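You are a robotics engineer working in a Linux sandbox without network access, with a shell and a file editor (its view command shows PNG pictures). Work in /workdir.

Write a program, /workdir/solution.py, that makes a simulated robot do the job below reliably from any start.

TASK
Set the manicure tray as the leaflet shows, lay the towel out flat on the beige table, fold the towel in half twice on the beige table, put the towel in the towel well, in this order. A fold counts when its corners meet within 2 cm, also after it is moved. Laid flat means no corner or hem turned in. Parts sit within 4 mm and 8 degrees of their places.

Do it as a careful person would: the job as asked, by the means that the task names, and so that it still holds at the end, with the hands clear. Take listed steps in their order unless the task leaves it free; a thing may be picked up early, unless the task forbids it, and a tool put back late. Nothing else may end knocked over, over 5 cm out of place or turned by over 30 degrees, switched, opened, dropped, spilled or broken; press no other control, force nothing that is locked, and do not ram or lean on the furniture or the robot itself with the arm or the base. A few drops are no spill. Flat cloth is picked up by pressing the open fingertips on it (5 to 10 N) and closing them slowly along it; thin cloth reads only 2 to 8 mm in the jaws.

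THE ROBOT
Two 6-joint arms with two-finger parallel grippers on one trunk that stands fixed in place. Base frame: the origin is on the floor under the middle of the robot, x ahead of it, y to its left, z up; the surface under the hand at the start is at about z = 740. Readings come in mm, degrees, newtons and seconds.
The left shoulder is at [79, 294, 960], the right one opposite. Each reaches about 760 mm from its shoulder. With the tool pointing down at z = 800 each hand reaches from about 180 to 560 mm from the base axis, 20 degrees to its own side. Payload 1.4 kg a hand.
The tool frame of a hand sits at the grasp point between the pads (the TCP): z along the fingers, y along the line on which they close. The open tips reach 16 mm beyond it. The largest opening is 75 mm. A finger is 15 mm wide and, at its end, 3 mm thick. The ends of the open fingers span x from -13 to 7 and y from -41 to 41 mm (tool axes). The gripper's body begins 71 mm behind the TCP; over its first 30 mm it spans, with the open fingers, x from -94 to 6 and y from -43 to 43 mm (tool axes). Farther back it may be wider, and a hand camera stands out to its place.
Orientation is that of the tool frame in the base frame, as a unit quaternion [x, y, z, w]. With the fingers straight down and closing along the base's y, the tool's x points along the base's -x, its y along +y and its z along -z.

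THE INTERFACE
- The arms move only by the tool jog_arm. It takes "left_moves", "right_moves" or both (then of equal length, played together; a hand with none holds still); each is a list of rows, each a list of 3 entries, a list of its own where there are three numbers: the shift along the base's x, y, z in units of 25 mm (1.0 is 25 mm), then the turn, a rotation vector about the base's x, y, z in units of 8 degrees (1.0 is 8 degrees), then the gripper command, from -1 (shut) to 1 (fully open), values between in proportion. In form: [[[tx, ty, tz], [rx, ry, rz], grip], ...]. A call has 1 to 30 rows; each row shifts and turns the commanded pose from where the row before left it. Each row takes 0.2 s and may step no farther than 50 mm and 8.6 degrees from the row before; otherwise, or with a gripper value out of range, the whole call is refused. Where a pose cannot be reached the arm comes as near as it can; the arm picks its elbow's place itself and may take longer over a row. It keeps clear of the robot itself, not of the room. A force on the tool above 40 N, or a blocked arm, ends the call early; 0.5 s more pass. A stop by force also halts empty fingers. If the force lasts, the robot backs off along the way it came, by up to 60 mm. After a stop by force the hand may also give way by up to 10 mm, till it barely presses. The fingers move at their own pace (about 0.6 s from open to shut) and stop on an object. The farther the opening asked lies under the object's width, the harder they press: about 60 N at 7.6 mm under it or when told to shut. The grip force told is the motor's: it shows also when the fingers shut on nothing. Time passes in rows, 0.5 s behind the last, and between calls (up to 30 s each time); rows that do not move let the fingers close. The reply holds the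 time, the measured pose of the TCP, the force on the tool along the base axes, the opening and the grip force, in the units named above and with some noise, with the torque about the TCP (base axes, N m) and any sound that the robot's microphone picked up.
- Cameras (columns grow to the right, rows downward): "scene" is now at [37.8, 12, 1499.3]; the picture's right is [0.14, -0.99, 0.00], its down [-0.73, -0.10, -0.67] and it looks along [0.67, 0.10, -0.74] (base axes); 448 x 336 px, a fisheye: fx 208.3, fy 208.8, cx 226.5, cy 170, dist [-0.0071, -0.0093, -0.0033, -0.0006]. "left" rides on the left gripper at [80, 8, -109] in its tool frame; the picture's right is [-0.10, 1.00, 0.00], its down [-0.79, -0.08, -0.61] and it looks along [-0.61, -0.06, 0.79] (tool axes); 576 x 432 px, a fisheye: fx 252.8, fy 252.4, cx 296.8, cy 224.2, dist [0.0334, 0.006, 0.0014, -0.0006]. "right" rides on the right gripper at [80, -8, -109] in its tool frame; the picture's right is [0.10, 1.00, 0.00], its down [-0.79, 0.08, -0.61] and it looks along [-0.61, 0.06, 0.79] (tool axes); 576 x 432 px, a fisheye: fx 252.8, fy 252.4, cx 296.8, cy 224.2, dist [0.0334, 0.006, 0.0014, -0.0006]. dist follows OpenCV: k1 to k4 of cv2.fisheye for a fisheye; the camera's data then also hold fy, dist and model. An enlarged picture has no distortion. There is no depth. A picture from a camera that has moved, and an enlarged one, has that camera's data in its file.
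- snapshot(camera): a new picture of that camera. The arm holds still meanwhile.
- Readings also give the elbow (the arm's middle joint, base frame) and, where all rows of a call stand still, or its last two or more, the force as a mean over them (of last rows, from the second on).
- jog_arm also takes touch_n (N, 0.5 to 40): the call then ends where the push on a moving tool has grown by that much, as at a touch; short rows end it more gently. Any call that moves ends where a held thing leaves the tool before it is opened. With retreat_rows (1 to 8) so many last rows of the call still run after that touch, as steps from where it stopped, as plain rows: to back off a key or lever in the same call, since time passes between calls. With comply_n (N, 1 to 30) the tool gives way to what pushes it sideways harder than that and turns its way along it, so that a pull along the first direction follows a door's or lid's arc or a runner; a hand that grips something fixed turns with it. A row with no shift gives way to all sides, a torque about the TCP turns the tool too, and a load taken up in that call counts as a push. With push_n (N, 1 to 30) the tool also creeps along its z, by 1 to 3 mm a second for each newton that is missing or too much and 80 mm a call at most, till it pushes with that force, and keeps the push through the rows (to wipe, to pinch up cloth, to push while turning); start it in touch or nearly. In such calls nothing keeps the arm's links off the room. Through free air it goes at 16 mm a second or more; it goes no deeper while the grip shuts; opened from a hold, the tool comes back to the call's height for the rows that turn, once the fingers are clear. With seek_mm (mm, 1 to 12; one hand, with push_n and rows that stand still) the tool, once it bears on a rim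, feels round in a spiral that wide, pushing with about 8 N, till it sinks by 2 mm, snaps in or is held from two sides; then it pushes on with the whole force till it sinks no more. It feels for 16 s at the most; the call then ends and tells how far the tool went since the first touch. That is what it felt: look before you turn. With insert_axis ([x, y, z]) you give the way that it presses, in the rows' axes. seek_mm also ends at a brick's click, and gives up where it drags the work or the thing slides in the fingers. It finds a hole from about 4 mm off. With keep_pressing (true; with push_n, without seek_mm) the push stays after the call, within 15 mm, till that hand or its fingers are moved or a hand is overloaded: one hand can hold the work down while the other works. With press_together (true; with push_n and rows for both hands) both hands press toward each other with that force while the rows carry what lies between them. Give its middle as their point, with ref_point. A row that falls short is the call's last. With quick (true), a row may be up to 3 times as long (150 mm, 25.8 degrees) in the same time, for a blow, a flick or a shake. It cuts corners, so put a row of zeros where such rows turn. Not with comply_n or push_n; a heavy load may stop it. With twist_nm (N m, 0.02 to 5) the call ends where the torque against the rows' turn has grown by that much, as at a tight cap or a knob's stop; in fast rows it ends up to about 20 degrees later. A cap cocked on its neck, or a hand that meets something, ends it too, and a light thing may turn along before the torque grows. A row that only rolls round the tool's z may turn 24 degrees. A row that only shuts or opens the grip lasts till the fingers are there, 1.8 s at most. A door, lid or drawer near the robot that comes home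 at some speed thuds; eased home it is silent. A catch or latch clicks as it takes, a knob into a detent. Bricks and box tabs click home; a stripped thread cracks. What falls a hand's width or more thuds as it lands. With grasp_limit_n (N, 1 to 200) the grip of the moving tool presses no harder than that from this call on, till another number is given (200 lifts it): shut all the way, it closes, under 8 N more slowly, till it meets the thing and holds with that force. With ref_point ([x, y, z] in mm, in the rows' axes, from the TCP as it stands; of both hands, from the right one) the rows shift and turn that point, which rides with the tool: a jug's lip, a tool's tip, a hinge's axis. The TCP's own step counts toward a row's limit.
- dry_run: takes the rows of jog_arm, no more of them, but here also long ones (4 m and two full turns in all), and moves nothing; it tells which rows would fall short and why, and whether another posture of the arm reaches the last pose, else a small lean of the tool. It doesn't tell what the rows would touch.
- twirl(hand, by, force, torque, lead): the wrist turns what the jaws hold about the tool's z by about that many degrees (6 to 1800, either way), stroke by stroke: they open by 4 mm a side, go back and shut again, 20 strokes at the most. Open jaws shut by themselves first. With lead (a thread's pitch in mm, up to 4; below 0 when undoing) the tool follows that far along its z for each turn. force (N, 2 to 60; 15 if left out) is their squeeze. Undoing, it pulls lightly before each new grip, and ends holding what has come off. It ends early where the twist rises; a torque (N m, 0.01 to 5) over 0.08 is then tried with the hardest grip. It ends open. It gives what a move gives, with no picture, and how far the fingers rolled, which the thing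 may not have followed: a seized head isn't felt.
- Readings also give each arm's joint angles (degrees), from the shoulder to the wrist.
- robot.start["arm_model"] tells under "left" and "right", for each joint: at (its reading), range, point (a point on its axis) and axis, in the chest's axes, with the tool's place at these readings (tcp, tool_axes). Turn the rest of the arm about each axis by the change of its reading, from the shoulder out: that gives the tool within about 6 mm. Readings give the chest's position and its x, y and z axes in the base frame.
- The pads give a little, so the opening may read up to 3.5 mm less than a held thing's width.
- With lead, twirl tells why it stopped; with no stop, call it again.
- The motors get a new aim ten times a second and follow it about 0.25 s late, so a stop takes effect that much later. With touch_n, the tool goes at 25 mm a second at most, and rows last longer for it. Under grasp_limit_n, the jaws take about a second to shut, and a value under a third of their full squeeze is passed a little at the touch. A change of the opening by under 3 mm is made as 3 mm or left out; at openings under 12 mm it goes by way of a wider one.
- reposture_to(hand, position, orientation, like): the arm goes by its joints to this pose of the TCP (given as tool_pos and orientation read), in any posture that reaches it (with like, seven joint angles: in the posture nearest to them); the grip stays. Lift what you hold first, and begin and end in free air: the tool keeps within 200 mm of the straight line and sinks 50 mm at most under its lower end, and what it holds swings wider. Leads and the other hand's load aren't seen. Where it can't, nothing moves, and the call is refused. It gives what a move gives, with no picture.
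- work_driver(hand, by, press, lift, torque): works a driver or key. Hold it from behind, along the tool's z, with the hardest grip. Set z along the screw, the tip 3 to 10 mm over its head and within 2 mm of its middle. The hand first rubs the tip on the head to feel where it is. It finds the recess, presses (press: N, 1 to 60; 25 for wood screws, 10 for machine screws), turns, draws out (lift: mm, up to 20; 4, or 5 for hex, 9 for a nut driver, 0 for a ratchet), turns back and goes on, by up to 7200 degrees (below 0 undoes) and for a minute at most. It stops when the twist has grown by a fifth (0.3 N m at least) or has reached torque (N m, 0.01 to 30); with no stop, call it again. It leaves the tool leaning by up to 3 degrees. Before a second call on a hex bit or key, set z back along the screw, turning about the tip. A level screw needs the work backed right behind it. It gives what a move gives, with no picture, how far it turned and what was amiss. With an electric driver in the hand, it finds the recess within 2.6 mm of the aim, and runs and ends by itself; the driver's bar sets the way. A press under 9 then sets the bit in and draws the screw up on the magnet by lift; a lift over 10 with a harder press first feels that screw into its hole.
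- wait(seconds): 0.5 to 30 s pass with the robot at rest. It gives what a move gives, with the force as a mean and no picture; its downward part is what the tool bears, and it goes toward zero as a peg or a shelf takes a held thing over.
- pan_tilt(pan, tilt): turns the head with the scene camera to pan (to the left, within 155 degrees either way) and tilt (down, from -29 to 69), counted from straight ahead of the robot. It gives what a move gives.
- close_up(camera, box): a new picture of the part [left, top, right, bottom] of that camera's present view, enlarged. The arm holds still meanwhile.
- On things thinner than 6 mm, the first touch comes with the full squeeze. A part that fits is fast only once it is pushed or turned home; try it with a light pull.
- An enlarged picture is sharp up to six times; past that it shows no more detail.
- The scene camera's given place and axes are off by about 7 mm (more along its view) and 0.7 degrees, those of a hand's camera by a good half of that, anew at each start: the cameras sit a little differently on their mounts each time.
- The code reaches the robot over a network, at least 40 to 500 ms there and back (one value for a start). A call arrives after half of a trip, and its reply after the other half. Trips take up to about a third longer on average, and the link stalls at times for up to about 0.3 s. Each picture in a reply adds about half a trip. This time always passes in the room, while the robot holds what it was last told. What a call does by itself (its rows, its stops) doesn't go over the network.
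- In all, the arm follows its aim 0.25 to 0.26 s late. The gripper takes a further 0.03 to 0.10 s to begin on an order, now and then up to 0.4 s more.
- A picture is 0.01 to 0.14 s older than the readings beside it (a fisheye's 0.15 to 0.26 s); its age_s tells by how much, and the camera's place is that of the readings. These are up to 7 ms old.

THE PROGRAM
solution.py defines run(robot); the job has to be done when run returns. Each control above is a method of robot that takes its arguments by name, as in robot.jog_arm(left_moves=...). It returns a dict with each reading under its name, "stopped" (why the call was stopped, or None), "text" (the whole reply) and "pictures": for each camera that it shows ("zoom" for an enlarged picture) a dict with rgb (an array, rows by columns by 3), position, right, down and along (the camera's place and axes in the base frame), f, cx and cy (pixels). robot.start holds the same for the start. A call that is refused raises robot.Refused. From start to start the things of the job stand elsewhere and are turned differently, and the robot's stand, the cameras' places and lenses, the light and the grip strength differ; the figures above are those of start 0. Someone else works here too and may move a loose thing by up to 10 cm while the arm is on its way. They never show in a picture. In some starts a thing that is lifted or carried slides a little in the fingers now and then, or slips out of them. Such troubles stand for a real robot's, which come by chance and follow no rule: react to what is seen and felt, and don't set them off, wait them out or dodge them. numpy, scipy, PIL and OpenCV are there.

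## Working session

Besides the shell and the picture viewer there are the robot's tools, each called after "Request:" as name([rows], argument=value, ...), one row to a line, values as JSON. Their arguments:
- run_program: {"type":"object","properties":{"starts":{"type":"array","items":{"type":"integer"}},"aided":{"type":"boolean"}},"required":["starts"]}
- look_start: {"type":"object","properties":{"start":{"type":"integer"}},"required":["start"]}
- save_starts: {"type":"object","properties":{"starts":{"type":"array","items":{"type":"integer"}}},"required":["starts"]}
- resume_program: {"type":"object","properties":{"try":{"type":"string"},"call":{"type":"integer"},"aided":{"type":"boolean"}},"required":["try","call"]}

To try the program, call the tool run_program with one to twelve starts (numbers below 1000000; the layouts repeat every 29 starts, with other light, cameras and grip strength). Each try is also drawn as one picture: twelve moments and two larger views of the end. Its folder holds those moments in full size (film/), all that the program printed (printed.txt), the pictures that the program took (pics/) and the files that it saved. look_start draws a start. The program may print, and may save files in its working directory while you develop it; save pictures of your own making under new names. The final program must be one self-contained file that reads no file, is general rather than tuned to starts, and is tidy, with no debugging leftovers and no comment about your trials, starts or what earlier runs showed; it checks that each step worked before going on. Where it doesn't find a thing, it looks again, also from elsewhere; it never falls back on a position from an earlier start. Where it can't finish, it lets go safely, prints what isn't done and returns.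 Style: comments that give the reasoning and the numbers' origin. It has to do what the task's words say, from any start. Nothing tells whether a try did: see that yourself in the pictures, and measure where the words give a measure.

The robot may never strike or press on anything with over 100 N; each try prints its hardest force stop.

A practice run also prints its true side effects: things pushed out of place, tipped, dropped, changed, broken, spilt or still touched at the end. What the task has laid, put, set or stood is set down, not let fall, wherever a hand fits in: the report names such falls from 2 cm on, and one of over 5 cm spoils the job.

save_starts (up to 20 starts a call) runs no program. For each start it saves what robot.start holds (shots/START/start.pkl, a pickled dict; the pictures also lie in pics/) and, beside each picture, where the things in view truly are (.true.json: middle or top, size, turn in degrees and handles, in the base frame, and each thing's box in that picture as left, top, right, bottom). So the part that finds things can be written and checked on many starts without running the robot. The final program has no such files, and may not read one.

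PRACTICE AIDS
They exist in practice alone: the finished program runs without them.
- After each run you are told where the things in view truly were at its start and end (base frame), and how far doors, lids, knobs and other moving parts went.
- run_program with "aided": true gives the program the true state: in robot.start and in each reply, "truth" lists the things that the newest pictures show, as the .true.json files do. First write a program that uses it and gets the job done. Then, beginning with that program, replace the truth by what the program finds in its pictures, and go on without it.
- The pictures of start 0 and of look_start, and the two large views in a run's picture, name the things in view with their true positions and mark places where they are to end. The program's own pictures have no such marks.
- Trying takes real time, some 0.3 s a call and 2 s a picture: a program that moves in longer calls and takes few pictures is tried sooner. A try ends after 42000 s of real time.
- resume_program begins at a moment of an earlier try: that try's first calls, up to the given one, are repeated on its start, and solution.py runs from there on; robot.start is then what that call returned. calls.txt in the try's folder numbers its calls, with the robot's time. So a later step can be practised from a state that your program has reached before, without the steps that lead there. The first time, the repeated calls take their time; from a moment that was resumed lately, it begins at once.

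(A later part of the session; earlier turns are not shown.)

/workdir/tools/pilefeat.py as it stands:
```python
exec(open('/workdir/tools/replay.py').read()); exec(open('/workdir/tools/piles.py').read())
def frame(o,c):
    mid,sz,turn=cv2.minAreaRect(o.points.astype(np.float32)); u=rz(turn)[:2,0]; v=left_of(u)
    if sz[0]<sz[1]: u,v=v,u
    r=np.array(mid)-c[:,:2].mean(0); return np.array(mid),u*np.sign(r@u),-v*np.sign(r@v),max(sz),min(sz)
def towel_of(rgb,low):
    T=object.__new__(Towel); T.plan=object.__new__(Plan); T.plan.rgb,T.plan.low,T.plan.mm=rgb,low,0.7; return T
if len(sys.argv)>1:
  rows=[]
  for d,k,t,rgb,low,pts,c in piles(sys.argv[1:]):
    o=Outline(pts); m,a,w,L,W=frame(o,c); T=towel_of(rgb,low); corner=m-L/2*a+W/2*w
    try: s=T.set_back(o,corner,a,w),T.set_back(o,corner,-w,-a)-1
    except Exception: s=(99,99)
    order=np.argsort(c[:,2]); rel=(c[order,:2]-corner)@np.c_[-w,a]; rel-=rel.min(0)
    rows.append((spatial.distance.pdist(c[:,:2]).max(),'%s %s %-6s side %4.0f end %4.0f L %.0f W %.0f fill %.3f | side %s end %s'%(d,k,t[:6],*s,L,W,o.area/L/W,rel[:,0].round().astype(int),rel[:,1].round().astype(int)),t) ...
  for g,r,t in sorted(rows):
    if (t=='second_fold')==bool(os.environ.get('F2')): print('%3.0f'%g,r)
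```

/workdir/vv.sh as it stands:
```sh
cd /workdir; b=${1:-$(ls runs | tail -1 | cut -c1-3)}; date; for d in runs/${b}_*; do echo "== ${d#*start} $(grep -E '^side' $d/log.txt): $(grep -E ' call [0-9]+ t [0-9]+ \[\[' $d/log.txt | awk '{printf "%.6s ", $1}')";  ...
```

```bash
cd /workdir && ./vv.sh 086 | cut -c1-150
```

```text
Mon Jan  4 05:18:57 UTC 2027
== 10 side -1: None turn_o lay_fl first_ second square square square square open_f lay_fl first_ second square square put_in square 
first_ fold1 err -1.9 True [11. 11.]
second e   1  -1 side [6 12 -5] end [-5 -6 -1] gap 18 [185 146] j 19  
square e  -1   0 side [7 10 -6] end [-4 -6 2] gap 18 [186 144] j 17  l yaw -20 tilt 20 from -18 to 12 z 0
square e  -2  -5 side [7 10 -7] end [-3 -5 -7] gap 17 [186 144] j 19  l yaw -0 tilt 0 from -16 to 16 z 1
square e  -4  -2 side [7 9 -9] end [-4 -5 -3] gap 18 [188 143] j 18  l yaw -20 tilt 11 from -17 to 12 z -0
square e  -4  -4 side [8 10 -9] end [-4 -6 -6] gap 19 [188 143] j 19  l yaw -0 tilt 0 from -15 to 16 z 1
 pinch left [405.1 295.7] L 4 op 68.0 cost 0 yaw 3 tilt 0 -> 8.8
open_f fold1 err -6.2 False [5. 9.]
first_ fold1 err -1.2 True [ 9. 11.]
second e  -2   4 side [6 7 -5] end [-3 3 2] gap 12 [182 140] j 13  
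square e  -5   2 side [6 3 -8] end [-3 1 1] gap 14 [184 138] j 12  l yaw -30 tilt 10 from -18 to 10 z 2
square e  -6   3 side [6 3 -9] end [-1 2 4] gap 16 [182 140] j 13  l yaw 0 tilt 0 from -15 to 15 z 1
put_in e  -0   0 side [8 9 -2] end [-2 -1 0] gap 11 [180 137] j 13 room [33 28] [10 11] skew 1 
TROUBLE cap
== 15 side -1: None turn_o lay_fl first_ second square square put_in square square 
first_ fold1 err 0.8 True [14. 17.]
second e  -5   3 side [12 3 0] end [-4 4 -2] gap 13 [178 139] j 13  
square e  -4   3 side [11 2 0] end [-4 4 -2] gap 11 [179 137] j 13  l yaw -30 tilt 21 from -18 to 10 z -1
square e  -5   6 side [12 3 -1] end [-2 6 3] gap 14 [178 139] j 14  l yaw -0 tilt 0 from -16 to 17 z 1
put_in e  -1   7 side [15 8 6] end [-7 6 2] gap 17 [176 140] j 14 room [30 27] [16  9] skew -1 
square e  -5   9 side [7 1 -4] end [-3 9 6] gap 14 [177 139] j 13 room [28 30] [16  6] skew -2 l yaw 0 tilt 0 from -15 to 15 z 3
square e  -5   8 side [11 4 -4] end [-5 7 6] gap 18 [176 141] j 15 room [29 30] [16  6] skew -2 r yaw -0 tilt 0 from -14 to 15 z 2
== 16 side -1: None turn_o lay_fl first_ second square square square square open_f lay_fl first_ second square square square square open_f lay_fl firs
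first_ fold1 err -0.0 True [12. 14.]
second e   4  -8 side [11 15 4] end [-3 -5 -14] gap 16 [185 144] j 18  
square e  -2  -7 side [11 10 -2] end [-4 -5 -13] gap 16 [187 143] j 16  l yaw -20 tilt 20 from -17 to 13 z -3
square e  -3  -4 side [10 9 -4] end [-3 -3 -9] gap 15 [187 144] j 18  l yaw 0 tilt 0 from -19 to 16 z 1
square e  -4  -6 side [11 7 -5] end [-3 -7 -8] gap 17 [189 143] j 19  l yaw -20 tilt 10 from -17 to 13 z -3
square e  -3  -5 side [11 9 -4] end [-4 -5 -8] gap 16 [187 145] j 20  l yaw 0 tilt 0 from -16 to 16 z 1
 pinch left [391.  378.4] L 4 op 68.0 cost 0 yaw 4 tilt 0 -> 7.2
open_f fold1 err -4.6 False [ 9. 11.]
first_ fold1 err -2.0 True [ 7. 10.]
second e   1   3 side [7 14 -5] end [-2 -1 4] gap 20 [177 147] j 20  
square e  -2   2 side [6 10 -8] end [-2 -2 3] gap 18 [178 147] j 20  l yaw -20 tilt 20 from -17 to 11 z -2
square e  -4   1 side [6 9 -10] end [-2 -1 2] gap 19 [176 148] j 21  l yaw 0 tilt 0 from -16 to 16 z 1
square e  -3   0 side [7 10 -9] end [-1 -3 2] gap 19 [180 146] j 19  l yaw -30 tilt 10 from -18 to 11 z -2
square e  -4   1 side [7 9 -10] end [-2 -2 1] gap 19 [179 146] j 19  l yaw 0 tilt 0 from -16 to 16 z 2
 pinch left [404.7 382.3] L 4 op 68.0 cost 0 yaw 2 tilt 0 -> 7.2
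open_f fold1 err -6.0 False [6. 6.]
first_ fold1 err -0.4 True [ 8. 12.]
TROUBLE cap
== 2 side -1: None turn_o lay_fl first_ second square square square square open_f lay_fl first_ second square square square square put_in square squar
first_ fold1 err 1.2 True [13. 15.]
second e  10  -1 side [9 22 8] end [-6 -4 -5] gap 22 [184 146] j 19  
square e  10  -0 side [9 21 8] end [-7 -3 -5] gap 21 [183 145] j 18  l yaw -30 tilt 30 from -10 to 11 z 4
square e   9   3 side [9 21 6] end [-2 2 3] gap 21 [183 146] j 19  l yaw -0 tilt 20 from -15 to 17 z 1
square e   9   2 side [9 21 7] end [-3 1 1] gap 21 [182 145] j 18  l yaw -29 tilt 30 from -18 to 10 z 3
square e   9   5 side [9 21 6] end [-1 4 4] gap 21 [182 145] j 18  l yaw -0 tilt 10 from -15 to 17 z 2
 pinch left [444.5 309.3] L 4 op 68.0 cost 0 yaw -3 tilt 0 -> 7.8
open_f fold1 err -1.9 False [ 9. 14.]
first_ fold1 err -4.1 True [ 7. 12.]
second e   7  -5 side [2 15 2] end [-2 -3 -9] gap 15 [184 142] j 19  
square e   3  -2 side [2 11 -4] end [-3 -1 -7] gap 16 [182 142] j 20  l yaw -30 tilt 29 from -19 to 11 z 2
square e   2  -2 side [2 10 -5] end [-2 -2 -4] gap 15 [181 143] j 19  l yaw -0 tilt 10 from -16 to 17 z 1
square e   0  -1 side [2 9 -7] end [-2 -2 -3] gap 16 [183 141] j 18  l yaw -20 tilt 20 from -16 to 12 z -1
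square e  -1  -2 side [2 8 -8] end [-2 -2 -3] gap 16 [182 142] j 18  l yaw -0 tilt 10 from -16 to 17 z 1
put_in e  -4  -4 side [3 6 -11] end [-5 -6 -6] gap 17 [187 133] j 17 room [23 26] [5 3] skew -8 
square e  -6  -3 side [1 3 -13] end [-4 -6 -4] gap 16 [188 133] j 13 room [21 25] [5 2] skew -9 r yaw -0 tilt 0 from -14 to 15 z 2
square e  -6  -2 side [1 2 -13] end [-3 -4 -2] gap 15 [187 134] j 14 room [24 26] [5 2] skew -9 r yaw -10 tilt 1 from -4 to 13 z -2
== 20 side 1: None turn_o first_ second square square square square open_f lay_fl first_ second square square put_in square square square 
first_ fold1 err 2.6 True [16. 17.]
second e  13 -12 side [13 21 18] end [-8 -13 -19] gap 26 [196 139] j 21  
square e   9 -12 side [13 17 14] end [-9 -15 -20] gap 24 [195 138] j 20  l yaw -0 tilt 1 from -13 to 17 z -3
square e  11 -10 side [15 19 17] end [-5 -10 -15] gap 23 [193 140] j 21  l yaw 0 tilt 0 from -16 to 16 z 1
square e   8 -10 side [13 16 14] end [-6 -11 -15] gap 20 [194 138] j 20  r yaw -0 tilt 0 from -14 to 17 z 3
square e  10  -8 side [15 18 16] end [-3 -8 -11] gap 20 [192 140] j 22  l yaw -0 tilt 0 from -15 to 17 z 1
 pinch left [394.2 143.1] L 4 op 68.0 cost 0 yaw -8 tilt 0 -> 8.2
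open_f fold1 err 0.2 False [13. 18.]
first_ fold1 err 1.6 True [14. 17.]
second e   2  -1 side [11 9 6] end [-5 -2 -5] gap 12 [185 138] j 15  
square e   2  -1 side [10 9 5] end [-4 -2 -5] gap 10 [184 136] j 13  r yaw 0 tilt 0 from -14 to 15 z 2
square e   1  -3 side [10 8 5] end [-4 -3 -6] gap 10 [184 138] j 16  l yaw 0 tilt 0 from -16 to 16 z 1
put_in e   1  -5 side [14 10 5] end [-5 -6 -10] gap 15 [175 136] j 11 room [25 12] [14 24] skew -6 
square e  -1  -4 side [11 7 1] end [-6 -7 -7] gap 13 [174 136] j 12 room [26 11] [14 23] skew -6 r yaw 10 tilt 0 from -2 to 15 z -2
square e  -2  -1 side [12 7 1] end [-2 -2 -3] gap 12 [174 139] j 17 room [32 11] [13 23] skew -5 r yaw -0 tilt 30 from -12 to 14 z 2
square e  -6  -0 side [3 -2 -6] end [-1 -1 -1] gap 9 [172 137] j 14 room [32 10] [13 21] skew -7 r yaw 10 tilt 1 from -6 to 14 z -3
== 21 side 1: None turn_o lay_fl smooth first_ lay_fl first_ second square square open_f lay_fl first_ second square square square square put_in squar
first_ fold1 err -7.1 False [ 4. 10.]
first_ fold1 err -0.0 True [14. 20.]
second e   0   7 side [11 7 5] end [-8 8 -2] gap 17 [179 140] j 14  
square e   1   9 side [9 7 4] end [-8 8 1] gap 17 [177 140] j 13  l yaw -50 tilt 49 from -10 to 14 z 1
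square e  -2   6 side [10 4 2] end [-10 3 -1] gap 14 [177 142] j 15  l yaw 0 tilt 0 from -15 to 16 z 1
 pinch left [407.5 284.8] L 4 op 68.0 cost 4 yaw -18 tilt 0 -> 7.6
open_f fold1 err -0.7 False [14. 16.]
first_ fold1 err -4.1 True [ 7. 14.]
second e   0  10 side [5 9 -4] end [-1 12 8] gap 15 [179 140] j 15  
square e   0  10 side [5 9 -4] end [-1 12 8] gap 15 [179 140] j 15  NOTAP
square e  -2   4 side [5 7 -6] end [-1 5 1] gap 14 [181 140] j 17  l yaw 0 tilt 0 from -16 to 16 z 1
square e  -2   4 side [5 7 -6] end [-1 5 1] gap 14 [181 140] j 17  NOTAP
square e  -1   2 side [5 8 -5] end [-3 1 -1] gap 13 [184 140] j 19  l yaw 0 tilt 0 from -13 to 17 z 1
put_in e   2  -2 side [4 10 -1] end [-3 -2 -5] gap 11 [182 141] j 14 room [21 18] [14 17] skew -4 
square e   2  -3 side [6 10 0] end [-4 -5 -6] gap 11 [182 140] j 13 room [21 18] [14 17] skew -4 l yaw 0 tilt 0 from -4 to 16 z 3
TROUBLE cap
== 23 side 1: None turn_o lay_fl first_ second square square square square open_f lay_fl lay_fl draw_c lay_ac lay_ac turn_o 
first_ fold1 err 5.4 True [13. 21.]
second e  -4   3 side [10 3 -1] end [-6 1 0] gap 13 [178 140] j 13  
square e  -7   3 side [10 3 -6] end [-6 0 0] gap 17 [179 140] j 14  r yaw -40 tilt 20 from -21 to 10 z 3
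square e  -7  -1 side [11 3 -5] end [-6 -3 -6] gap 16 [179 142] j 17  r yaw -10 tilt 0 from -15 to 15 z 2
square e  -7  -1 side [10 3 -6] end [-7 -2 -5] gap 16 [179 142] j 17  r yaw -20 tilt 10 from -18 to 13 z 3
square e  -5  -3 side [11 4 -3] end [-8 -6 -10] gap 14 [181 143] j 19  r yaw -10 tilt 0 from -15 to 14 z 3
 pinch left [393.3  93.4] L 4 op 68.0 cost 1 yaw -7 tilt 0 -> 7.7
open_f fold1 err 1.7 False [11. 20.]
Towel: the right hand got no cloth
lay_fl fold1 err 3.9 False [15. 24.]
Towel: the right hand took a whole bunch
TROUBLE cap
== 25 side -1: None turn_o lay_fl first_ second square square square square draw_c lay_ac turn_o draw_c lay_ac shift shift 
first_ fold1 err 2.2 True [11. 14.]
second e   9  -4 side [9 20 7] end [-2 -2 -9] gap 20 [185 146] j 19  
square e   9  -4 side [9 20 8] end [-1 -1 -7] gap 20 [183 146] j 19  l yaw -40 tilt 31 from -16 to 9 z 1
square e  10  -3 side [9 21 7] end [-9 -7 -9] gap 22 [188 146] j 21  l yaw 0 tilt 20 from -17 to 19 z 1
square e   8  -4 side [9 21 4] end [-8 -6 -10] gap 22 [186 145] j 18  l yaw -40 tilt 20 from -20 to 10 z 1
square e   6  -2 side [8 19 2] end [-10 -6 -7] gap 20 [187 146] j 19  l yaw -0 tilt 10 from -15 to 19 z 1
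 pinch left [361.5 375.5] L 4 op 59.0 cost 5 yaw -82 tilt 10 -> 3.8
TROUBLE cap
== 27 side -1: None shift turn_o lay_fl smooth first_ second square square square square open_f lay_fl smooth lay_fl smooth 
first_ fold1 err 1.7 True [11. 15.]
second e   9  -7 side [11 20 9] end [-2 -3 -12] gap 20 [182 147] j 20  
square e  10  -5 side [11 21 11] end [-1 -2 -9] gap 21 [182 146] j 19  l yaw -40 tilt 31 from -19 to 9 z 1
square e   8  -5 side [10 19 7] end [-2 -3 -9] gap 19 [182 147] j 20  l yaw 10 tilt 10 from -18 to 15 z 2
square e   8  -5 side [10 19 7] end [-2 -4 -9] gap 19 [185 145] j 18  l yaw -30 tilt 21 from -17 to 13 z -3
square e   7  -5 side [9 17 5] end [-3 -4 -9] gap 17 [185 143] j 19  l yaw 10 tilt 0 from -17 to 17 z 1
 pinch left [394.8 438.9] L 4 op 68.0 cost 0 yaw 1 tilt 0 -> 7.2
open_f fold1 err -9.9 False [ 9. 13.]
TROUBLE cap
== 28 side -1: None turn_o lay_fl first_ second square square square put_in square square 
first_ fold1 err -1.2 True [ 9. 11.]
second e   1  -1 side [6 10 -2] end [-5 -2 -5] gap 12 [183 144] j 17  
square e   0  -0 side [5 9 -4] end [-5 0 -5] gap 14 [181 144] j 17  l yaw -20 tilt 30 from -16 to 12 z 1
square e  -1  -1 side [6 8 -5] end [-7 -4 -4] gap 13 [182 145] j 18  l yaw 0 tilt 10 from -16 to 15 z 1
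square e  -3  -2 side [7 7 -6] end [-6 -5 -5] gap 13 [184 142] j 15  l yaw -20 tilt 21 from -17 to 14 z -1
put_in e  -2  -4 side [9 8 -4] end [-5 -6 -8] gap 13 [176 138] j 14 room [28 28] [15  7] skew -4 
square e  -2  -3 side [5 4 -4] end [-3 -5 -5] gap 9 [177 134] j 10 room [27 28] [15  3] skew -6 r yaw 0 tilt 1 from -17 to 14 z 1
square e  -3  -2 side [7 6 -5] end [-4 -4 -5] gap 13 [175 135] j 12 room [29 28] [15  4] skew -6 r yaw 0 tilt 0 from -10 to 16 z 1
== 5 side 1: None turn_o lay_fl first_ second square square square square draw_c lay_ac turn_o lay_fl first_ lay_fl first_ 
first_ fold1 err -4.8 True [11. 16.]
second e  11   0 side [10 21 11] end [-3 3 -5] gap 21 [181 148] j 21  
square e  11   0 side [10 21 11] end [-3 3 -5] gap 21 [181 148] j 21  NOTAP
square e   9   3 side [9 19 8] end [-4 4 -1] gap 19 [179 151] j 24  l yaw 0 tilt 0 from -15 to 15 z 2
square e   9   3 side [9 19 8] end [-4 4 -1] gap 19 [179 151] j 24  NOTAP
square e   9   5 side [8 18 8] end [-3 5 1] gap 19 [179 151] j 24  l yaw -0 tilt 0 from -14 to 15 z 2
 pinch left [436.6 117.6] L 4 op 59.0 cost 1 yaw -111 tilt 0 -> 7.4
 pinch left [443.1 115.1] L 4 op 66.0 cost 2 yaw -111 tilt 0 -> 5.5
first_ fold1 err -10.0 False [3. 6.]
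TROUBLE cap
== 7 side -1: None turn_o lay_fl draw_c lay_ac lay_ac shift shift draw_c draw_o draw_c lay_fl turn_o draw_c turn_o draw_c 
  STOP the arm stopped: stopped in row 8 (right hand): the held thing left the tool; the commanded pose is now the measured one [('left' [6.0 16.0 39.
Towel: the arm stopped: stopped in row 8 (right hand): the held thing left the tool; the commanded pose is now the measured one
  STOP the arm stopped: stopped in row 19 (left hand): the held thing left the tool; the commanded pose is now the measured one [('left' [-0.0 28.0 -3
Towel: the arm stopped: stopped in row 19 (left hand): the held thing left the tool; the commanded pose is now the measured one
TROUBLE cap
```

```bash
cd /workdir && for s in 2 20 27; do echo == $s; grep -E ' call [0-9]+ t [0-9]+ \[\[' runs/086_*start$s/log.txt | grep -E '^(second|square|put_in)' | cut -c1-150; done; cat src/n_towel.py | sed -n 1,215p
```

```text
== 2
second_fold call 179 t 415 [[350, 380, 748], [347, 392, 756], [349, 378, 768], [344, 370, 743]] open 0.27 top 774.0 sides [15 18 26 11] area 245 rect 
square_up call 195 t 443 [[350, 365, 748], [345, 376, 756], [348, 363, 768], [343, 355, 743]] open 0.28 top 772.0 sides [15 17 26 12] area 245 rect [1
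square_up call 209 t 468 [[360, 366, 748], [356, 378, 755], [355, 363, 764], [358, 357, 743]] open 0.28 top 773.0 sides [14 17 22 10] area 245 rect [1
square_up call 224 t 495 [[363, 346, 748], [360, 358, 755], [359, 344, 764], [361, 337, 743]] open 0.27 top 772.0 sides [14 16 22 10] area 244 rect [1
square_up call 238 t 520 [[375, 346, 747], [370, 358, 754], [370, 343, 763], [374, 337, 743]] open 0.28 top 774.0 sides [14 17 21 10] area 243 rect [1
second_fold call 344 t 770 [[331, 369, 748], [331, 382, 757], [338, 369, 765], [329, 367, 743]] open 0.27 top 775.0 sides [15 16 23  5] area 236 rect 
square_up call 360 t 798 [[335, 351, 748], [333, 360, 757], [339, 345, 765], [332, 349, 743]] open 0.28 top 773.0 sides [12 18 23  6] area 240 rect [1
square_up call 375 t 825 [[350, 353, 748], [351, 361, 756], [352, 346, 765], [348, 350, 743]] open 0.28 top 773.0 sides [11 17 22  5] area 238 rect [1
square_up call 391 t 851 [[350, 341, 748], [349, 348, 756], [351, 333, 764], [348, 339, 743]] open 0.27 top 774.0 sides [10 17 22  5] area 238 rect [1
square_up call 406 t 878 [[364, 343, 748], [364, 349, 756], [364, 333, 764], [362, 341, 743]] open 0.27 top 774.0 sides [10 17 22  5] area 237 rect [1
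put_in_well call 432 t 942 [[464, -184, 755], [463, -187, 764], [462, -170, 773], [469, -181, 749]] open 0.26 top 784.0 sides [ 9 19 27  8] area 235 r
square_up call 448 t 967 [[465, -180, 755], [463, -182, 763], [464, -166, 771], [469, -179, 749]] open 0.25 top 786.0 sides [ 8 17 26  7] area 234 rec
square_up call 464 t 994 [[462, -182, 755], [461, -183, 762], [462, -168, 770], [465, -181, 749]] open 0.25 top 785.0 sides [ 7 17 24  6] area 234 rec
== 20
second_fold call 107 t 207 [[307, 69, 755], [302, 77, 746], [295, 90, 743], [313, 72, 761]] open 0.27 top 784.0 sides [13 15 31  9] area 243 rect [196
square_up call 121 t 226 [[306, 87, 754], [301, 91, 745], [293, 105, 743], [311, 89, 760]] open 0.27 top 785.0 sides [11 16 29  8] area 241 rect [195.
square_up call 135 t 245 [[311, 86, 753], [306, 91, 745], [302, 106, 743], [316, 88, 760]] open 0.27 top 785.0 sides [10 15 28  8] area 240 rect [193.
square_up call 151 t 267 [[307, 105, 753], [303, 109, 745], [299, 123, 743], [311, 107, 761]] open 0.27 top 785.0 sides [ 9 14 26  9] area 240 rect [1
square_up call 166 t 288 [[319, 102, 753], [314, 106, 745], [313, 121, 743], [322, 104, 760]] open 0.27 top 785.0 sides [10 15 25  7] area 239 rect [1
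second_fold call 281 t 518 [[294, 78, 755], [297, 76, 746], [293, 87, 743], [297, 81, 761]] open 0.26 top 783.0 sides [ 9 12 19  7] area 236 rect [185
square_up call 296 t 539 [[291, 94, 755], [293, 93, 747], [290, 103, 743], [294, 97, 761]] open 0.27 top 782.0 sides [ 8 11 19  7] area 233 rect [184.
square_up call 311 t 559 [[306, 92, 754], [306, 90, 746], [303, 100, 743], [309, 95, 761]] open 0.27 top 782.0 sides [ 8 10 19  8] area 233 rect [184.
put_in_well call 332 t 604 [[389, -166, 762], [392, -167, 752], [378, -171, 749], [384, -162, 768]] open 0.26 top 782.0 sides [10 14 21  8] area 224 r
square_up call 348 t 626 [[385, -164, 762], [389, -165, 752], [377, -170, 749], [379, -163, 769]] open 0.26 top 783.0 sides [10 13 21  9] area 222 rec
square_up call 364 t 646 [[388, -159, 761], [393, -159, 753], [381, -160, 749], [382, -157, 768]] open 0.26 top 781.0 sides [ 9 12 19  9] area 221 rec
square_up call 380 t 668 [[380, -161, 761], [385, -161, 754], [382, -162, 749], [376, -160, 768]] open 0.25 top 783.0 sides [ 8  5 20  8] area 219 rec
== 27
second_fold call 212 t 399 [[292, 509, 748], [293, 518, 761], [303, 508, 768], [292, 498, 743]] open 0.27 top 778.0 sides [15 15 29 12] area 244 rect 
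square_up call 227 t 421 [[295, 487, 748], [296, 497, 760], [303, 487, 763], [294, 476, 743]] open 0.28 top 778.0 sides [15 12 24 12] area 244 rect [1
square_up call 241 t 442 [[311, 489, 748], [312, 498, 760], [317, 486, 766], [308, 479, 743]] open 0.28 top 779.0 sides [15 14 25 11] area 244 rect [1
square_up call 255 t 462 [[308, 470, 749], [309, 479, 760], [315, 467, 764], [306, 460, 743]] open 0.27 top 780.0 sides [14 13 23 11] area 244 rect [1
square_up call 271 t 484 [[320, 470, 749], [321, 478, 760], [326, 466, 765], [317, 461, 743]] open 0.28 top 780.0 sides [13 13 24 11] area 245 rect [1


TOWEL_LONG, TOWEL_SHORT = 332.0, 260.0
DEPTH, INSET = 40.0, 15.0                       # a corner is pinned this far behind its hem and from its side
HANG = TOWEL_LONG - DEPTH
TAUT = 4.0                                      # the hands carry a hem this much farther apart than they took it
LEFT_SHOULDER, HEAD, RIGHT_SHOULDER = np.array([[60.0, 300.0], [40.0, 0.0], [60.0, -300.0]])


class Outline:
    """The towel's outline on the table, in mm, with its pointed places."""

    def __init__(self, points):
        self.points = points                    # 1 mm apart, anticlockwise
        self.area = abs(cv2.contourArea(points.astype(np.float32)))
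        self.middle = points.mean(0)
        self.heading = 0.0                      # about which way the towel is known to point

    def angles(self, span):
        """The inner angle at each point between the points span mm before and after it."""
        back, on = np.roll(self.points, span, 0) - self.points, np.roll(self.points, -span, 0) - self.points
        return np.degrees(np.arctan2(on[:, 0] * back[:, 1] - on[:, 1] * back[:, 0], (on * back).sum(1))) % 360

    def tips(self):
        sharp = self.angles(6) + self.angles(10) + self.angles(18)
        least = sharp == ndimage.minimum_filter1d(sharp, 41, mode="wrap")
        return [Tip(self, k) for k in np.nonzero(least & (self.angles(10) < 140))[0]]

    def end(self, way):
        """The tip that lies farthest that way; a sharp one may lie 30 mm short of a blunt one."""
        return max(self.tips() + [Tip(self, (self.points @ way).argmax())], key=lambda tip: tip.xy @ way + 30 * (tip.angle < 110))

    def nearest(self, xy):
        return np.linalg.norm(self.points - xy, axis=1).argmin()

    def edge_hold(self, k):
        """A hold on a straight side, where one layer lies or two."""
        inward = left_of(unit(self.points[(k + 25) % len(self.points)] - self.points[k - 25]))
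        return self.points[k] + DEPTH * inward, inward, DEPTH + 14, 1.5, 20

    def stretch(self, first, last):
        """The points from one index on to another."""
        return self.points[np.arange(first, first + (last - first) % len(self.points) + 1) % len(self.points)]

    def bow(self, first, last):
        """How far the outline from one tip on to another strays from the straight line."""
        return np.abs((self.stretch(first.index, last.index) - first.xy) @ left_of(unit(last.xy - first.xy))).max()

    def rectangle(self):
        """Middle, the axis nearest to the heading, and the sizes along and across it."""
        middle, sizes, turn = cv2.minAreaRect(self.points.astype(np.float32))
        swap = abs(wrap(turn - self.heading, 180)) > 45
        return np.array(middle), rz(self.heading + wrap(turn - self.heading, 90))[:2, 0], np.array(sizes[::-1] if swap else sizes)

    def sides(self):
        """Like rectangle, for a folded towel: the axis is square to the crease at the far side, and the left and
        right sides are as they run in the near half, since the tube at a crease stands 15 mm high and seems to jut out."""
        middle, ahead, (length, width) = self.rectangle()
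        u, v = ((self.points - middle) @ np.c_[ahead, left_of(ahead)]).T
        crease = (u > length / 4) & (np.abs(v) < width / 2 - 25)
        ahead = unit(ahead - np.polyfit(v[crease], u[crease], 1)[0] * left_of(ahead))
        u, v = ((self.points - middle) @ np.c_[ahead, left_of(ahead)]).T
        left, right = (np.median(v[(np.abs(u + length / 4 - 8) < length / 4 - 8) & (v * side > 40)]) for side in (1, -1))
        return middle + (left + right) / 2 * left_of(ahead), ahead, np.array([length, left - right])


class Tip:
    """A pointed place on an outline. It is crisp if two straight hems meet there squarely."""

    def __init__(self, outline, index):
        self.index, self.xy = index, outline.points[index]
        before, after = outline.stretch(index - 45, index - 8), outline.stretch(index + 8, index + 45)
        self.inward = unit(unit(before[20] - self.xy) + unit(after[-21] - self.xy))
        if self.inward @ left_of(after[0] - before[-1]) < 0:
            self.inward = -self.inward
        self.hems = ways = unit(before[:10].mean(0) - before[-10:].mean(0)), unit(after[-10:].mean(0) - after[:10].mean(0))
        self.angle = math.degrees(math.acos(np.clip(ways[0] @ ways[1], -1, 1)))
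        blunt = max(abs((self.xy - side.mean(0)) @ left_of(way)) for side, way in zip((before, after), ways))
        self.crisp = bool(abs(self.angle - 90) < 17 and blunt < 5)

    def square_up(self, outline):
        """Takes a curled or blunt tip for a right angle whose second side lies true."""
        side = unit(outline.stretch(self.index + 60, self.index + 80).mean(0) - outline.stretch(self.index + 20, self.index + 40).mean(0))
        self.hems, self.inward, self.crisp = (left_of(side), side), unit(left_of(side) + side), True
        self.xy = (outline.stretch(self.index - 40, self.index + 40) @ np.transpose(self.hems)).min(0) @ self.hems

    def holds(self):
        """Holds that close across the tip, where it is wider than the open jaws."""
        return [(mm, self.xy + mm * self.inward, left_of(self.inward), 46.0, 0, 90) for mm in (32, 50)]


class Hem:
    """Two corners, in the outline's order, by which the hands can hang the towel up, and the ways to hold each.

    A hold is (inset from the end, place, inward, opening, layers, give). The best ones sweep one layer up from
    the hem of a corner that lies square; the others close on a point near the tip, from any side. Unless the
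    corners are opposite ones, the weave runs at 45 degrees to a tip; held otherwise, the towel's side curls in."""

    def __init__(self, first, last, opposite=False):
        self.length = np.linalg.norm(last.xy - first.xy)
        along = (last.xy - first.xy) / self.length
        self.inward, self.ends = left_of(along), []
        for tip, way, (own_way, own_inward) in ((first, along, first.hems[::-1]), (last, -along, last.hems)):
            square = [(mm, tip.xy + DEPTH * own_inward + mm * own_way, own_inward, DEPTH + 14, 1, 30) for mm in (INSET, 30, 48)]
            weave = self.inward if opposite else unit(tip.inward + (way @ along) * left_of(tip.inward))
            self.ends.append(square * int(tip.crisp and own_way @ way > 0.3) + [(0.7 * hold[0], hold[1], weave, *hold[3:]) for hold in tip.holds()])
        # The right hand takes the end that is nearer to it.
        self.sense = 1 if np.linalg.norm(first.xy - RIGHT_SHOULDER) > np.linalg.norm(last.xy - RIGHT_SHOULDER) else -1
        self.ends = self.ends[::-self.sense]
        self.holds = self.across = self.beside = None
        self.skim = 0.0


def begun_hem(outline):
    """The hem that runs to the left from a heap's nearest corner.

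    It is followed for 183 mm, well short of its other corner, where the next hem lies
    beneath. As it may be turned under there, two layers are taken."""
    corner = outline.end(np.array([-1.0, 0.0]))
    before = np.linalg.norm(outline.stretch(corner.index + 1, corner.index)[::-1] - corner.xy, axis=1)
    end = Tip(outline, (corner.index - (before > min(183, before.max() - 5)).argmax()) % len(before))
    if not corner.crisp:
        corner.square_up(outline)
    hem = Hem(end, corner)
    hem.ends[int(hem.sense > 0)] = [(TOWEL_SHORT - 1.08 * hem.length, end.xy + 30 * hem.inward, hem.inward, 58.0, 2, 30)]
    return hem


def hems_from(outline, corner):
    """The hems from a known corner to the crisp tips that point at it, the shortest first."""
    tips = [tip for tip in outline.tips() if tip.crisp and 190 < np.linalg.norm(tip.xy - corner.xy) < TOWEL_LONG + 20
            and max(way @ unit(corner.xy - tip.xy) for way in tip.hems) > 0.8]
    hems = [Hem(tip, corner) if tip.inward @ left_of(corner.xy - tip.xy) > 0 else Hem(corner, tip) for tip in tips]
    return sorted(hems, key=lambda hem: hem.length)


def part_hems(outline):
    """The short hems that face the robot from a crisp corner, the longest first.

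    Where one bends off before its other corner, or that is hard to get at, up to 120 mm of it may hang loose."""
    hems, bends = [], outline.angles(15) < 148
    for corner in [tip for tip in outline.tips() if tip.crisp]:
        hems += [hem for hem in hems_from(outline, corner) if hem.length < TOWEL_SHORT - 28]
        for way in (1, -1):
            run = (corner.index + way * np.arange(TOWEL_SHORT + 15, dtype=int)) % len(bends)
            shows = 40 + bends[run[40:]].argmax()
            hem = Hem(*(corner, Tip(outline, run[shows]))[::way])
            spans = [mm for mm in (shows - 15, shows - 45, shows - 75) if 140 <= mm <= TOWEL_SHORT - INSET]
            hem.ends[int(hem.sense != way)] = [(TOWEL_SHORT - mm, outline.points[run[mm]] + DEPTH * hem.inward, hem.inward, DEPTH + 14, 1, 30)
                                               for mm in spans]
            hems += [hem] * bool(spans)
    return sorted((hem for hem in hems if hem.inward[0] > 0.7), key=lambda hem: -hem.length)


def whole_hems(outline):
    """The short hems that show from corner to corner, the nearest first. A wavy one is up to 28 mm shorter."""
    tips = [tip for tip in outline.tips() if tip.crisp]
    hems = [Hem(a, b) for a in tips for b in tips if -28 < np.linalg.norm(a.xy - b.xy) - TOWEL_SHORT < 22
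            and outline.bow(a, b) < 22 and a.hems[1] @ unit(b.xy - a.xy) > 0.85 and b.hems[0] @ unit(a.xy - b.xy) > 0.85]
    return sorted(hems, key=lambda hem: -hem.inward[0])


class Site:
    """A place for the flat towel: its near right corner, and the ways along and across it."""

    def __init__(self, origin, ahead):
        self.origin, self.ahead, self.left = np.array(origin), np.array(ahead), left_of(ahead)

    def at(self, along, across):
        return self.origin + along * self.ahead + across * self.left

    def reach(self, radius):
        """How far along the right hem the right hand gets, within this radius of its shoulder."""
        d = self.at(0, INSET) - RIGHT_SHOULDER
        return math.sqrt(max(radius ** 2 - (d @ self.left) ** 2, 0.0)) - d @ self.ahead


def sites(rig, length):
    """Sites between the tray and the wall with their costs, the best first.

    They are turned so that the right hand reaches along all of one: it gets 740 mm from its
    shoulder in the air, and 650 mm on the table."""
    x, y, turn = combinations(np.arange(230, 365, 10.0), np.arange(0, 340, 8.0), np.arange(-20, 11, 5.0))
    axes, origin = rz(turn), np.c_[x, y, np.full(len(x), CLOTH_Z)]

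    def place(along, across):
        return origin + along * axes[..., 0] + across * axes[..., 1]

    border = np.array([place(u, 0) for u in range(0, length + 1, 30)] + [place(u, v) for u in (0, length) for v in range(0, 261, 52)])
    things = np.min([solid.distance(border) for name, solid in rig.room.solids.items() if name != "wall"], (0, 1))
    front, wall = border[..., 0].min(0) - rig.front, rig.side - border[..., 1].max(0)
    short = [(740 - np.linalg.norm(place(length, INSET)[:, :2] - RIGHT_SHOULDER, axis=1), 1.0), (things - 30, 0.4), (front - 28, 0.5),
             (630 - np.linalg.norm(place(DEPTH, INSET)[:, :2] - RIGHT_SHOULDER, axis=1), 2.0), (wall - 50, np.where(x < rig.front + 215, 1.0, 0.3)),
             (things - 10, 20.0), (front - 12, 5.0), (wall - 10, 5.0), (x - 245, 0.3), (-turn, 0.5 * (length > TOWEL_LONG))]
    cost = 0.3 * np.abs(turn) + 0.05 * x + 0.01 * y - sum(weight * np.minimum(room, 0) for room, weight in short)
    return [(cost[k], Site(origin[k, :2], axes[k, :2, 0])) for k in np.argsort(cost)[:200]]


class Towel:
    def __init__(self, rig):
        self.rig, self.hands = rig, ClothHands(rig)
        self.left, self.right = rig.arms["left"], rig.arms["right"]
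        self.site = self.patch = self.plan = None

    def choose_site(self):
        """A site at which both hands can take the near corners, even if these land 15 mm off."""
        best = np.inf, None
        for cost, site in sites(self.rig, 360):
            for arm, across in ((self.right, INSET), (self.left, TOWEL_SHORT - INSET)):
                for along, off in ((DEPTH - 15, -8), (DEPTH + 15, 15)):
                    ways = cost < best[0] and self.hands.pinches(arm, site.at(along, across + off), site.ahead, DEPTH + 14, 1, 30)
                    cost += 0.1 * ways[0].cost if ways else 40
            best = min(best, (cost, site), key=lambda choice: choice[0])
        return best[1]
```

```bash
cd /workdir && for f in exp40.py exp41.py exp42.py; do echo "#### $f"; cat $f | cut -c1-220 | head -60; done; cat tools/pj.py | head -40; ./vv.sh 085 | cut -c1-130 | head -90
```

```text
#### exp40.py
def side_cam(T,xy):
    a=T.right; best=None
    for d in (230,270,320):
        for z in (800,840,880,920):
            for off in (0,-25,25,-45):
                h=a.heading(xy)+off; p=at(xy-d*rz(h)[:2,0],z); q=a.inverse(p,tool_R(h,75))
                if a.margin(q)>3 and T.rig.room.gaps(a,[q],10.,ORDER)[0]>15: return T.rig.room.travel(a,q,10.,skip=ORDER)
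def sidepic(T,xy,tag,z=790):
    a=T.right; v=a.look(); s=125
    im=a.look_closely(v,at(xy,z)+np.array([[s,0,0],[-s,0,0],[0,s,0],[0,-s,0]]),0).rgb
    im=cv2.resize(im[::-1,::-1] if v.R[2,1]>0 else im,(440,440*im.shape[0]//im.shape[1]),interpolation=cv2.INTER_AREA); cv2.putText(im,tag,(3,14),0,.5,(255,255,255),1)
    _n[0]+=1; cv2.imwrite('s%02d.png'%_n[0],im[...,::-1])
def state(robot,T,o,order=None):
    c=corners(robot,T.rig); mid,sz,turn=cv2.minAreaRect(o.points.astype(np.float32)); u=rz(turn)[:2,0]; v=left_of(u)
    if sz[0]<sz[1]: u,v=v,u
    r=np.array(mid)-c[:,:2].mean(0); A=np.c_[u*np.sign(r@u),-v*np.sign(r@v)]
    order=np.argsort(c[:,2]) if order is None else order
    return order,(c[order[1:]]-c[order[0]])[:,:2]@A,spatial.distance.pdist(c[:,:2]).max(),np.array(mid),A.T,np.sort(sz)[::-1]
import copy
def unpinch(H,arm,point,inward,pull=0.,force=3.,leans=(.05,-.15),wide=70.):
    pinch, R = H.held[arm], arm.pose()[1]; sign=np.sign(R[:2, 1] @ inward); A=np.c_[at(inward,0),at(left_of(inward),0),UP]
    way, widths = R[:, 1] * sign, list(np.arange(arm.opening, wide, 5.0)) + [wide] * 2
    turns = [rot(np.cross(at(inward, 0), UP) * (lean - math.asin(way[2]))) for lean in np.linspace(*leans, len(widths))]
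    poses = [(point - k*at(inward,0) - turn @ (way * mm / 2 + R @ [pinch.edge, 0, TIP]), turn @ R) for mm, turn,k in zip(widths, turns,np.linspace(0,pull,len(widths)))]
    down, up = line([arm.pose(), poses[0]], 5.0) + poses[:1]*2, [(poses[-1][0] + mm * UP, poses[-1][1]) for mm in (5, 15, 30, 45, 60)]
    push=arm.pressing([0,0,-force]); log=[]; robot=H.rig.robot; H.rig.overview(); c0=corners(robot,H.rig); k0=c0[:,2].argmin()
    def tip():
        p,R=arm.pose(); H.rig.overview(); log.append(((p+R@[pinch.edge,sign*arm.opening/2,TIP]-point)@A).round().astype(int).tolist()+[int(round((corners(robot,H.rig)-c0)[k0]@A[:,0]))])
    drive({arm:(arm.commands(arm.solve(down))+np.outer([0]*(len(down)-2)+[.5,1],push),[arm.grip]*len(down))}); tip()
    drive({arm:(arm.commands(arm.solve(poses),arm.inverse(*poses[0]))+push[None],[grip_for(w) for w in widths[1:]+widths[-1:]])}); tip()
    drive({arm:(arm.commands(arm.solve(up),arm.inverse(*poses[-1])),[arm.grip]*len(up))}); tip(); print('   tips',log)
    del H.held[arm]
def transfer(T,S,pic,goal,leads,floor,edge=0,shift=0.,D=58.,release=None,drop=36.):
    _,_,_,m,A,sz=S; H=T.hands; a=T.left
    inward,across,L=A[0],A[1],sz[0]
    if edge==2: d=A[0]*sz[0]-A[1]*sz[1]; L=np.linalg.norm(d)-6; inward=unit(d); across=left_of(inward)
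    hand=np.sign(across@left_of(inward))
    lever,hang=L/2-D,L-D; hold=m-lever*inward+shift*across,inward,min(D+15,75),4.7,10; landings=[]
    for lead in leads or [-inward]:
        g=goal+shift*hand*left_of(-lead)
        way=[at(g+(lever-back*hang)*lead,floor+up*hang+drop) for back,up in LANDING]; way[0][2]=floor+hang+92
        end=max(way[1:],key=lambda point: np.linalg.norm(point[:2]-LEFT_SHOULDER)),-lead
        landings.append((min((p.cost for p in H.pinches(a,*hold,end)),default=np.inf)+25*len(landings),way,end))
    landings.sort(key=lambda l:l[0])
    if landings[0][0]>150: raise Trouble('no pinch')
    p=H.take(a,*hold,landings[0][2]); w=a.opening; pic('pinched %.1f'%w); over=hold[0]+.6*hang*inward
    H.carry({a:[at(hold[0]+10*inward,TABLE_Z+50),at(over,TABLE_Z+hang+15),at(over,TABLE_Z+hang+90)]},14,{a:inward},2); pic('lifted',850)
    for _,way,(_,inw) in landings:
        with contextlib.suppress(NoWay):
            H.carry({a:way[:1]},14,{a:inw},2); H.carry({a:way[1:]},12,{a:inw},2,exact=True); pic('down'); miss=(H.holding(a)-way[-1]).round().astype(int).tolist()
            if release: unpinch(H,a,at(way[-1],floor+14),inw,**release)
            else: H.let_go({a:-inw})
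            return 'w %.1f pitch %d cost %.0f'%(w,p.pitch,p.cost)+(' lead %d %s'%(round(-inw@leads[0]),miss) if leads else '')
    raise Trouble('no way')
def _set(H,arm,point,inward,skip=()):
    try: unpinch(H,arm,point,inward,leans=(0,-.1))
    except NoWay: print('DROPPED'); H.let_go({arm:-inward})
ClothHands.set_down=_set
def series(robot,F,variants,pics):
    T=F.towel; o=T.look(); S=state(robot,T,o); spot=S[3]; print('START',S[1].round().astype(int).tolist(),'%.0f'%S[2],S[5].round())
#### exp41.py
def run(robot):
    robot=Counted(robot); rig=load_cal(robot); tell_stops(rig); S=fake_set(rig,robot)
    try:
        S.make_room(); F=Folding(S); T=F.towel; F.follow_tray(); spy(robot,T,False); watch(robot,T); judge(F); true=F.is_true; F.is_true=lambda o: true(o) or True
        print('site',T.site.origin,'%.0f'%direction(T.site.ahead),'fold',F.side,F.site.origin,'%.0f'%direction(F.site.ahead),rig.front,rig.side); capped(T,8)
        F.finish(); print('DONE')
    except (Trouble,SystemError) as e: print('TROUBLE',e)
    except Exception:
        import traceback; print('EXC',traceback.format_exc()[-700:])
#### exp42.py
OVER=6.; WELL_OFF=7.
def run(robot):
    def steps(F,k):
        f2=('F2',F.second_fold); sq=('SQ',lambda o:square(F,o)); op=[('O40',lambda o:open_flap(F,o,40,20.)),('O90',lambda o:open_flap(F,o,90,17.))]
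        return [f2,sq]+([op[k//2%2],f2,sq,op[1-k//2%2],f2] if k%2 else [])+[('WELL',F.put_in_well),('WSQ',lambda o:square(F,o,depth=12))]
    trial(robot,steps)
import sys; A=sys.argv[1:]; sys.argv=sys.argv[:1]
exec(open('/workdir/tools/pilefeat.py').read())
P=pickle.load(open('/tmp/pset.pkl','rb')); rows=[]
for d,k,t,rgb,low,pts,c in P:
    o=Outline(pts); m,a,w,L,W=frame(o,c); T=towel_of(rgb,low); corner=m-L/2*a+W/2*w
    try: s=T.set_back(o,corner,a,w),T.set_back(o,corner,-w,-a)-1
    except Exception: s=(99,99)
    well=t=='put_in_well' or t[0]=='W'
    if int(d[:3])>=int(A[0]) and (well or t in('second_fold','F2','SQ','square_up')): rows.append((spatial.distance.pdist(c[:,:2]).max(),np.linalg.norm(np.maximum(s,0))-.5,200*(1-o.area/L/W),L,W,c[:,2].min()>746.5,(m-HEAD)@w/750,(m-HEAD)@a/750))
R=np.array(rows,float)
im=np.full((640,1400,3),255,np.uint8)
for well in (0,1):
    S=R[(R[:,5]==well)&(R[:,0]<36)]; Y=lambda g:int(well*320+300-(g-7)*10)
    for k,n,lo in ((1,'setback',0),(2,'fill',0),(3,'L',168),(4,'W',130)):
        X=lambda v:int((k-1)*350+10+np.clip(v-lo,0,32)*10); cv2.line(im,(X(lo),Y(20)),(X(lo+32),Y(20)),(0,0,0)); cv2.putText(im,n,(X(lo),Y(35)),0,.5,(0,0,0))
        for v in range(lo,lo+33,4): cv2.putText(im,str(v),(X(v)-8,Y(6)),0,.35,(0,0,0)); cv2.line(im,(X(v),Y(7)),(X(v),Y(34)),(225,225,225))
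        for r in S: p=np.clip(r[6 if k!=3 else 7]/.5,-1,1); cv2.circle(im,(X(r[k]),Y(r[0])),3,(int(max(-p,0)*255),int(160*(1-abs(p))),int(max(p,0)*255)),-1)
cv2.imwrite('v/m.png',im)
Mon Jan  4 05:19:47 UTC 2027
== 1 side -1: None turn_o lay_fl first_ second F2 SQ WELL WSQ 
F2     e   9.4  -1.4 side [12 21 9] end [-3 0 -6] gap 21 [181 144]  t 297
SQ     e   9.4  -1.4 side [12 21 9] end [-3 0 -6] gap 21 [182 144] TROUBLE no tap t 297
WELL   e   8.6  -3.6 side [12 21 7] end [-4 -6 -6] gap 22 [175 146]  t 349
WSQ    e   3.7  -2.5 side [12 15 4] end [-7 -6 -6] gap 16 [175 144] gap 13 l pitch 0 cost 18 floor 746 [1 0 3] [-2 0 3] t 375
== 10 side -1: None turn_o lay_fl first_ second F2 SQ O40 
F2     e  13.0  -1.2 side [7 24 9] end [-2 -5 1] gap 24 [182 147]  t 356
SQ     e   3.5  -1.5 side [7 15 -1] end [-2 -6 1] gap 17 [181 144] gap 13 l pitch -30 cost 41 floor 740 [0 -1 2] [-2 1 2] t 378
 pinch left [453.3 296.4] L 4 op 68.0 cost 0 yaw 3 tilt 0 -> 8.5
O40    e -107.0 -124.8 side [7 -99 -108] end [-2 -142 -110] gap 175 [173 263] w 8.5 pitch 0 t 413
== 15 side -1: None turn_o lay_fl first_ second F2 SQ O40 
F2     e   3.8   3.2 side [14 12 9] end [-5 4 -3] gap 15 [184 137]  t 381
SQ     e   3.8   3.2 side [14 12 9] end [-5 4 -3] gap 15 [184 138] TROUBLE no tap t 381
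 pinch left [457. 366.] L 4 op 68.0 cost 0 yaw 7 tilt 0 -> 8.7
O40    e -110.0 -123.7 side [14 -91 -115] end [-6 -144 -110] gap 173 [173 265] w 8.7 pitch 0 t 421
== 16 side -1: None turn_o lay_fl first_ second F2 SQ O90 F2 SQ O40 
F2     e  14.0  -9.3 side [10 24 14] end [-5 -9 -14] gap 25 [187 145]  t 341
SQ     e  11.8  -7.8 side [10 22 12] end [-4 -8 -11] gap 23 [184 144] gap 13 l pitch -30 cost 43 floor 740 [0 -1 1] [-2 -3 -2] t 3
 pinch left [388.  389.7] L 4 op 68.0 cost 0 yaw 2 tilt 0 -> 5.7
O90    e -255.6   1.7 side [9 -247 -255] end [-5 3 -5] gap 264 [176 275] w 5.7 pitch 0 t 396
F2     e  18.1 -14.2 side [9 29 16] end [-6 -12 -22] gap 32 [190 148]  t 437
SQ     e  13.4 -11.2 side [9 23 12] end [-5 -10 -18] gap 26 [188 144] gap 13 l pitch -30 cost 21 floor 740 [0 2 2] [-1 -3 -3] t 46
 pinch left [437.8 370. ] L 4 op 68.0 cost 0 yaw 4 tilt 0 -> 6.1
O40    e -103.3 -112.4 side [7 -88 -112] end [-7 -132 -99] gap 159 [177 261] w 6.1 pitch 0 t 499
== 18 side -1: None turn_o lay_fl first_ second F2 SQ WELL WSQ 
F2     e   0.3   4.5 side [10 8 2] end [-7 3 -1] gap 12 [181 139]  t 401
SQ     e   0.3   4.5 side [10 8 2] end [-7 3 -1] gap 12 [181 139] TROUBLE no tap t 401
  STOP the arm stopped: stopped in row 20 (left hand): the force on the tool passed its limit at 43 N (the readings are from after
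WELL   e   7.3   1.9 side [13 16 12] end [-4 2 -2] gap 16 [172 140]  t 457
WSQ    e   4.0   3.2 side [14 14 8] end [-6 0 0] gap 15 [174 140] gap 13 l pitch 10 cost 19 floor 746 [1 -1 2] [-4 -3 3] t 482
== 2 side -1: None turn_o lay_fl first_ second F2 SQ O90 F2 SQ O40 
F2     e  10.4  -2.8 side [8 18 11] end [-7 -4 -8] gap 18 [188 141]  t 401
SQ     e  10.4  -2.8 side [8 18 11] end [-7 -4 -8] gap 18 [188 141] TROUBLE no tap t 401
 pinch left [441.1 347.3] L 4 op 68.0 cost 32 yaw -8 tilt 20 -> 5.7
O90    e -202.3 -30.6 side [8 -140 -257] end [-7 -62 -6] gap 265 [172 275] w 5.7 pitch -20 t 437
F2     e -17.3 -51.4 side [10 -41 16] end [-7 -92 -18] gap 100 [194 148]  t 480
SQ     e -16.5 -51.7 side [10 -39 16] end [-7 -92 -18] gap 100 [194 148] TROUBLE no tap t 480
 pinch left [500.2 344. ] L 4 op 68.0 cost 5 yaw 0 tilt 0 -> 7.5
O40    e -89.4 -105.1 side [7 -83 -88] end [-8 -120 -98] gap 146 [183 250] w 7.5 pitch 0 t 519
== 20 side 1: None turn_o lay_fl first_ second F2 SQ O90 F2 SQ O40 
F2     e   4.0   0.3 side [8 11 5] end [-2 0 -2] gap 11 [184 138]  t 286
SQ     e   1.7   0.7 side [7 8 3] end [-4 -1 -3] gap 9 [183 135] gap 13 l pitch 0 cost 5 floor 740 [0 0 1] [-1 3 -3] t 307
 pinch left [401.2 133.2] L 4 op 68.0 cost 0 yaw -11 tilt 0 -> 8.4
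O90    e -254.7   6.6 side [8 -246 -255] end [-4 5 5] gap 264 [173 270] w 8.4 pitch 0 t 336
F2     e   4.8  -4.4 side [7 12 5] end [-4 -6 -7] gap 14 [184 138]  t 374
SQ     e   2.8  -4.5 side [8 9 4] end [-5 -7 -7] gap 12 [184 137] gap 13 l pitch 0 cost 0 floor 740 [0 1 1] [0 4 -3] t 395
 pinch left [463.8 185.6] L 4 op 68.0 cost 0 yaw -18 tilt 0 -> 7.6
O40    e -111.7 -98.1 side [8 -100 -115] end [-5 -103 -98] gap 154 [182 275] w 7.6 pitch 0 t 425
== 22 side 1: None turn_o lay_fl first_ second F2 SQ O40 
F2     e   3.0  -0.0 side [6 9 3] end [-3 0 -3] gap 9 [184 136]  t 370
SQ     e   1.4  -0.7 side [6 8 1] end [-3 -2 -2] gap 8 [184 137] gap 13 l pitch 0 cost 0 floor 740 [0 1 1] [-1 4 -3] t 393
 pinch left [446.4 230.4] L 4 op 68.0 cost 3 yaw -9 tilt 10 -> 8.2
O40    e -97.2 -100.4 side [7 -80 -108] end [-4 -106 -99] gap 149 [180 266] w 8.2 pitch 10 t 425
== 23 side 1: None turn_o lay_fl first_ second F2 SQ O40 
F2     e   1.0  -0.5 side [12 8 6] end [-8 -4 -5] gap 14 [188 138]  t 317
SQ     e  -0.9   1.1 side [10 6 3] end [-9 -4 -3] gap 14 [186 138] gap 13 r pitch -20 cost 32 floor 740 [0 0 2] [-2 -1 3] t 348
 pinch left [451.7  85.2] L 4 op 68.0 cost 2 yaw -7 tilt 0 -> 8.3
O40    e -16.9  22.1 side [-68 -52 -50] end [5 17 33] gap 69 [133 231] w 8.3 pitch 0 t 379
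== 25 side -1: None turn_o lay_fl first_ second F2 SQ WELL WSQ 
F2     e  16.1  -0.0 side [7 28 12] end [0 4 -4] gap 28 [177 152]  t 381
SQ     e  16.1   0.0 side [7 28 12] end [0 4 -4] gap 28 [177 152] TROUBLE no tap t 381
WELL   e   8.2  18.9 side [5 22 0] end [4 19 22] gap 29 [196 145]  t 446
WSQ    e   8.0  19.0 side [5 22 0] end [4 19 22] gap 29 [196 145] gap 13 r pitch 20 cost 77 floor 764 [2 -1 3] [0 1 1] t 471
== 28 side -1: None turn_o lay_fl first_ second F2 SQ WELL WSQ 
F2     e  10.3  -7.1 side [10 20 10] end [0 -3 -11] gap 20 [181 143]  t 341
SQ     e  10.3  -7.1 side [10 20 10] end [0 -3 -11] gap 20 [181 143] TROUBLE no tap t 341
WELL   e   9.6  -4.3 side [12 20 10] end [-3 -6 -6] gap 21 [176 144]  t 396
WSQ    e   2.8  -4.9 side [6 9 3] end [-3 -7 -6] gap 11 [175 139] gap 13 l pitch 10 cost 19 floor 746 [0 0 1] [-3 -2 2] t 421
== 9 side -1: None turn_o lay_fl first_ second F2 SQ WELL WSQ 
F2     e   2.1   2.4 side [9 10 3] end [-3 1 1] gap 10 [182 139]  t 397
SQ     e   2.1   2.4 side [9 10 3] end [-2 1 1] gap 10 [182 139] TROUBLE no tap t 397
WELL   e  -0.1   5.7 side [7 7 0] end [-7 3 1] gap 11 [188 137]  t 455
WSQ    e  -2.6   5.8 side [4 2 -3] end [-4 5 3] gap 10 [189 137] gap 13 l pitch 30 cost 33 floor 746 [1 1 2] [-5 2 -2] t 482
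```

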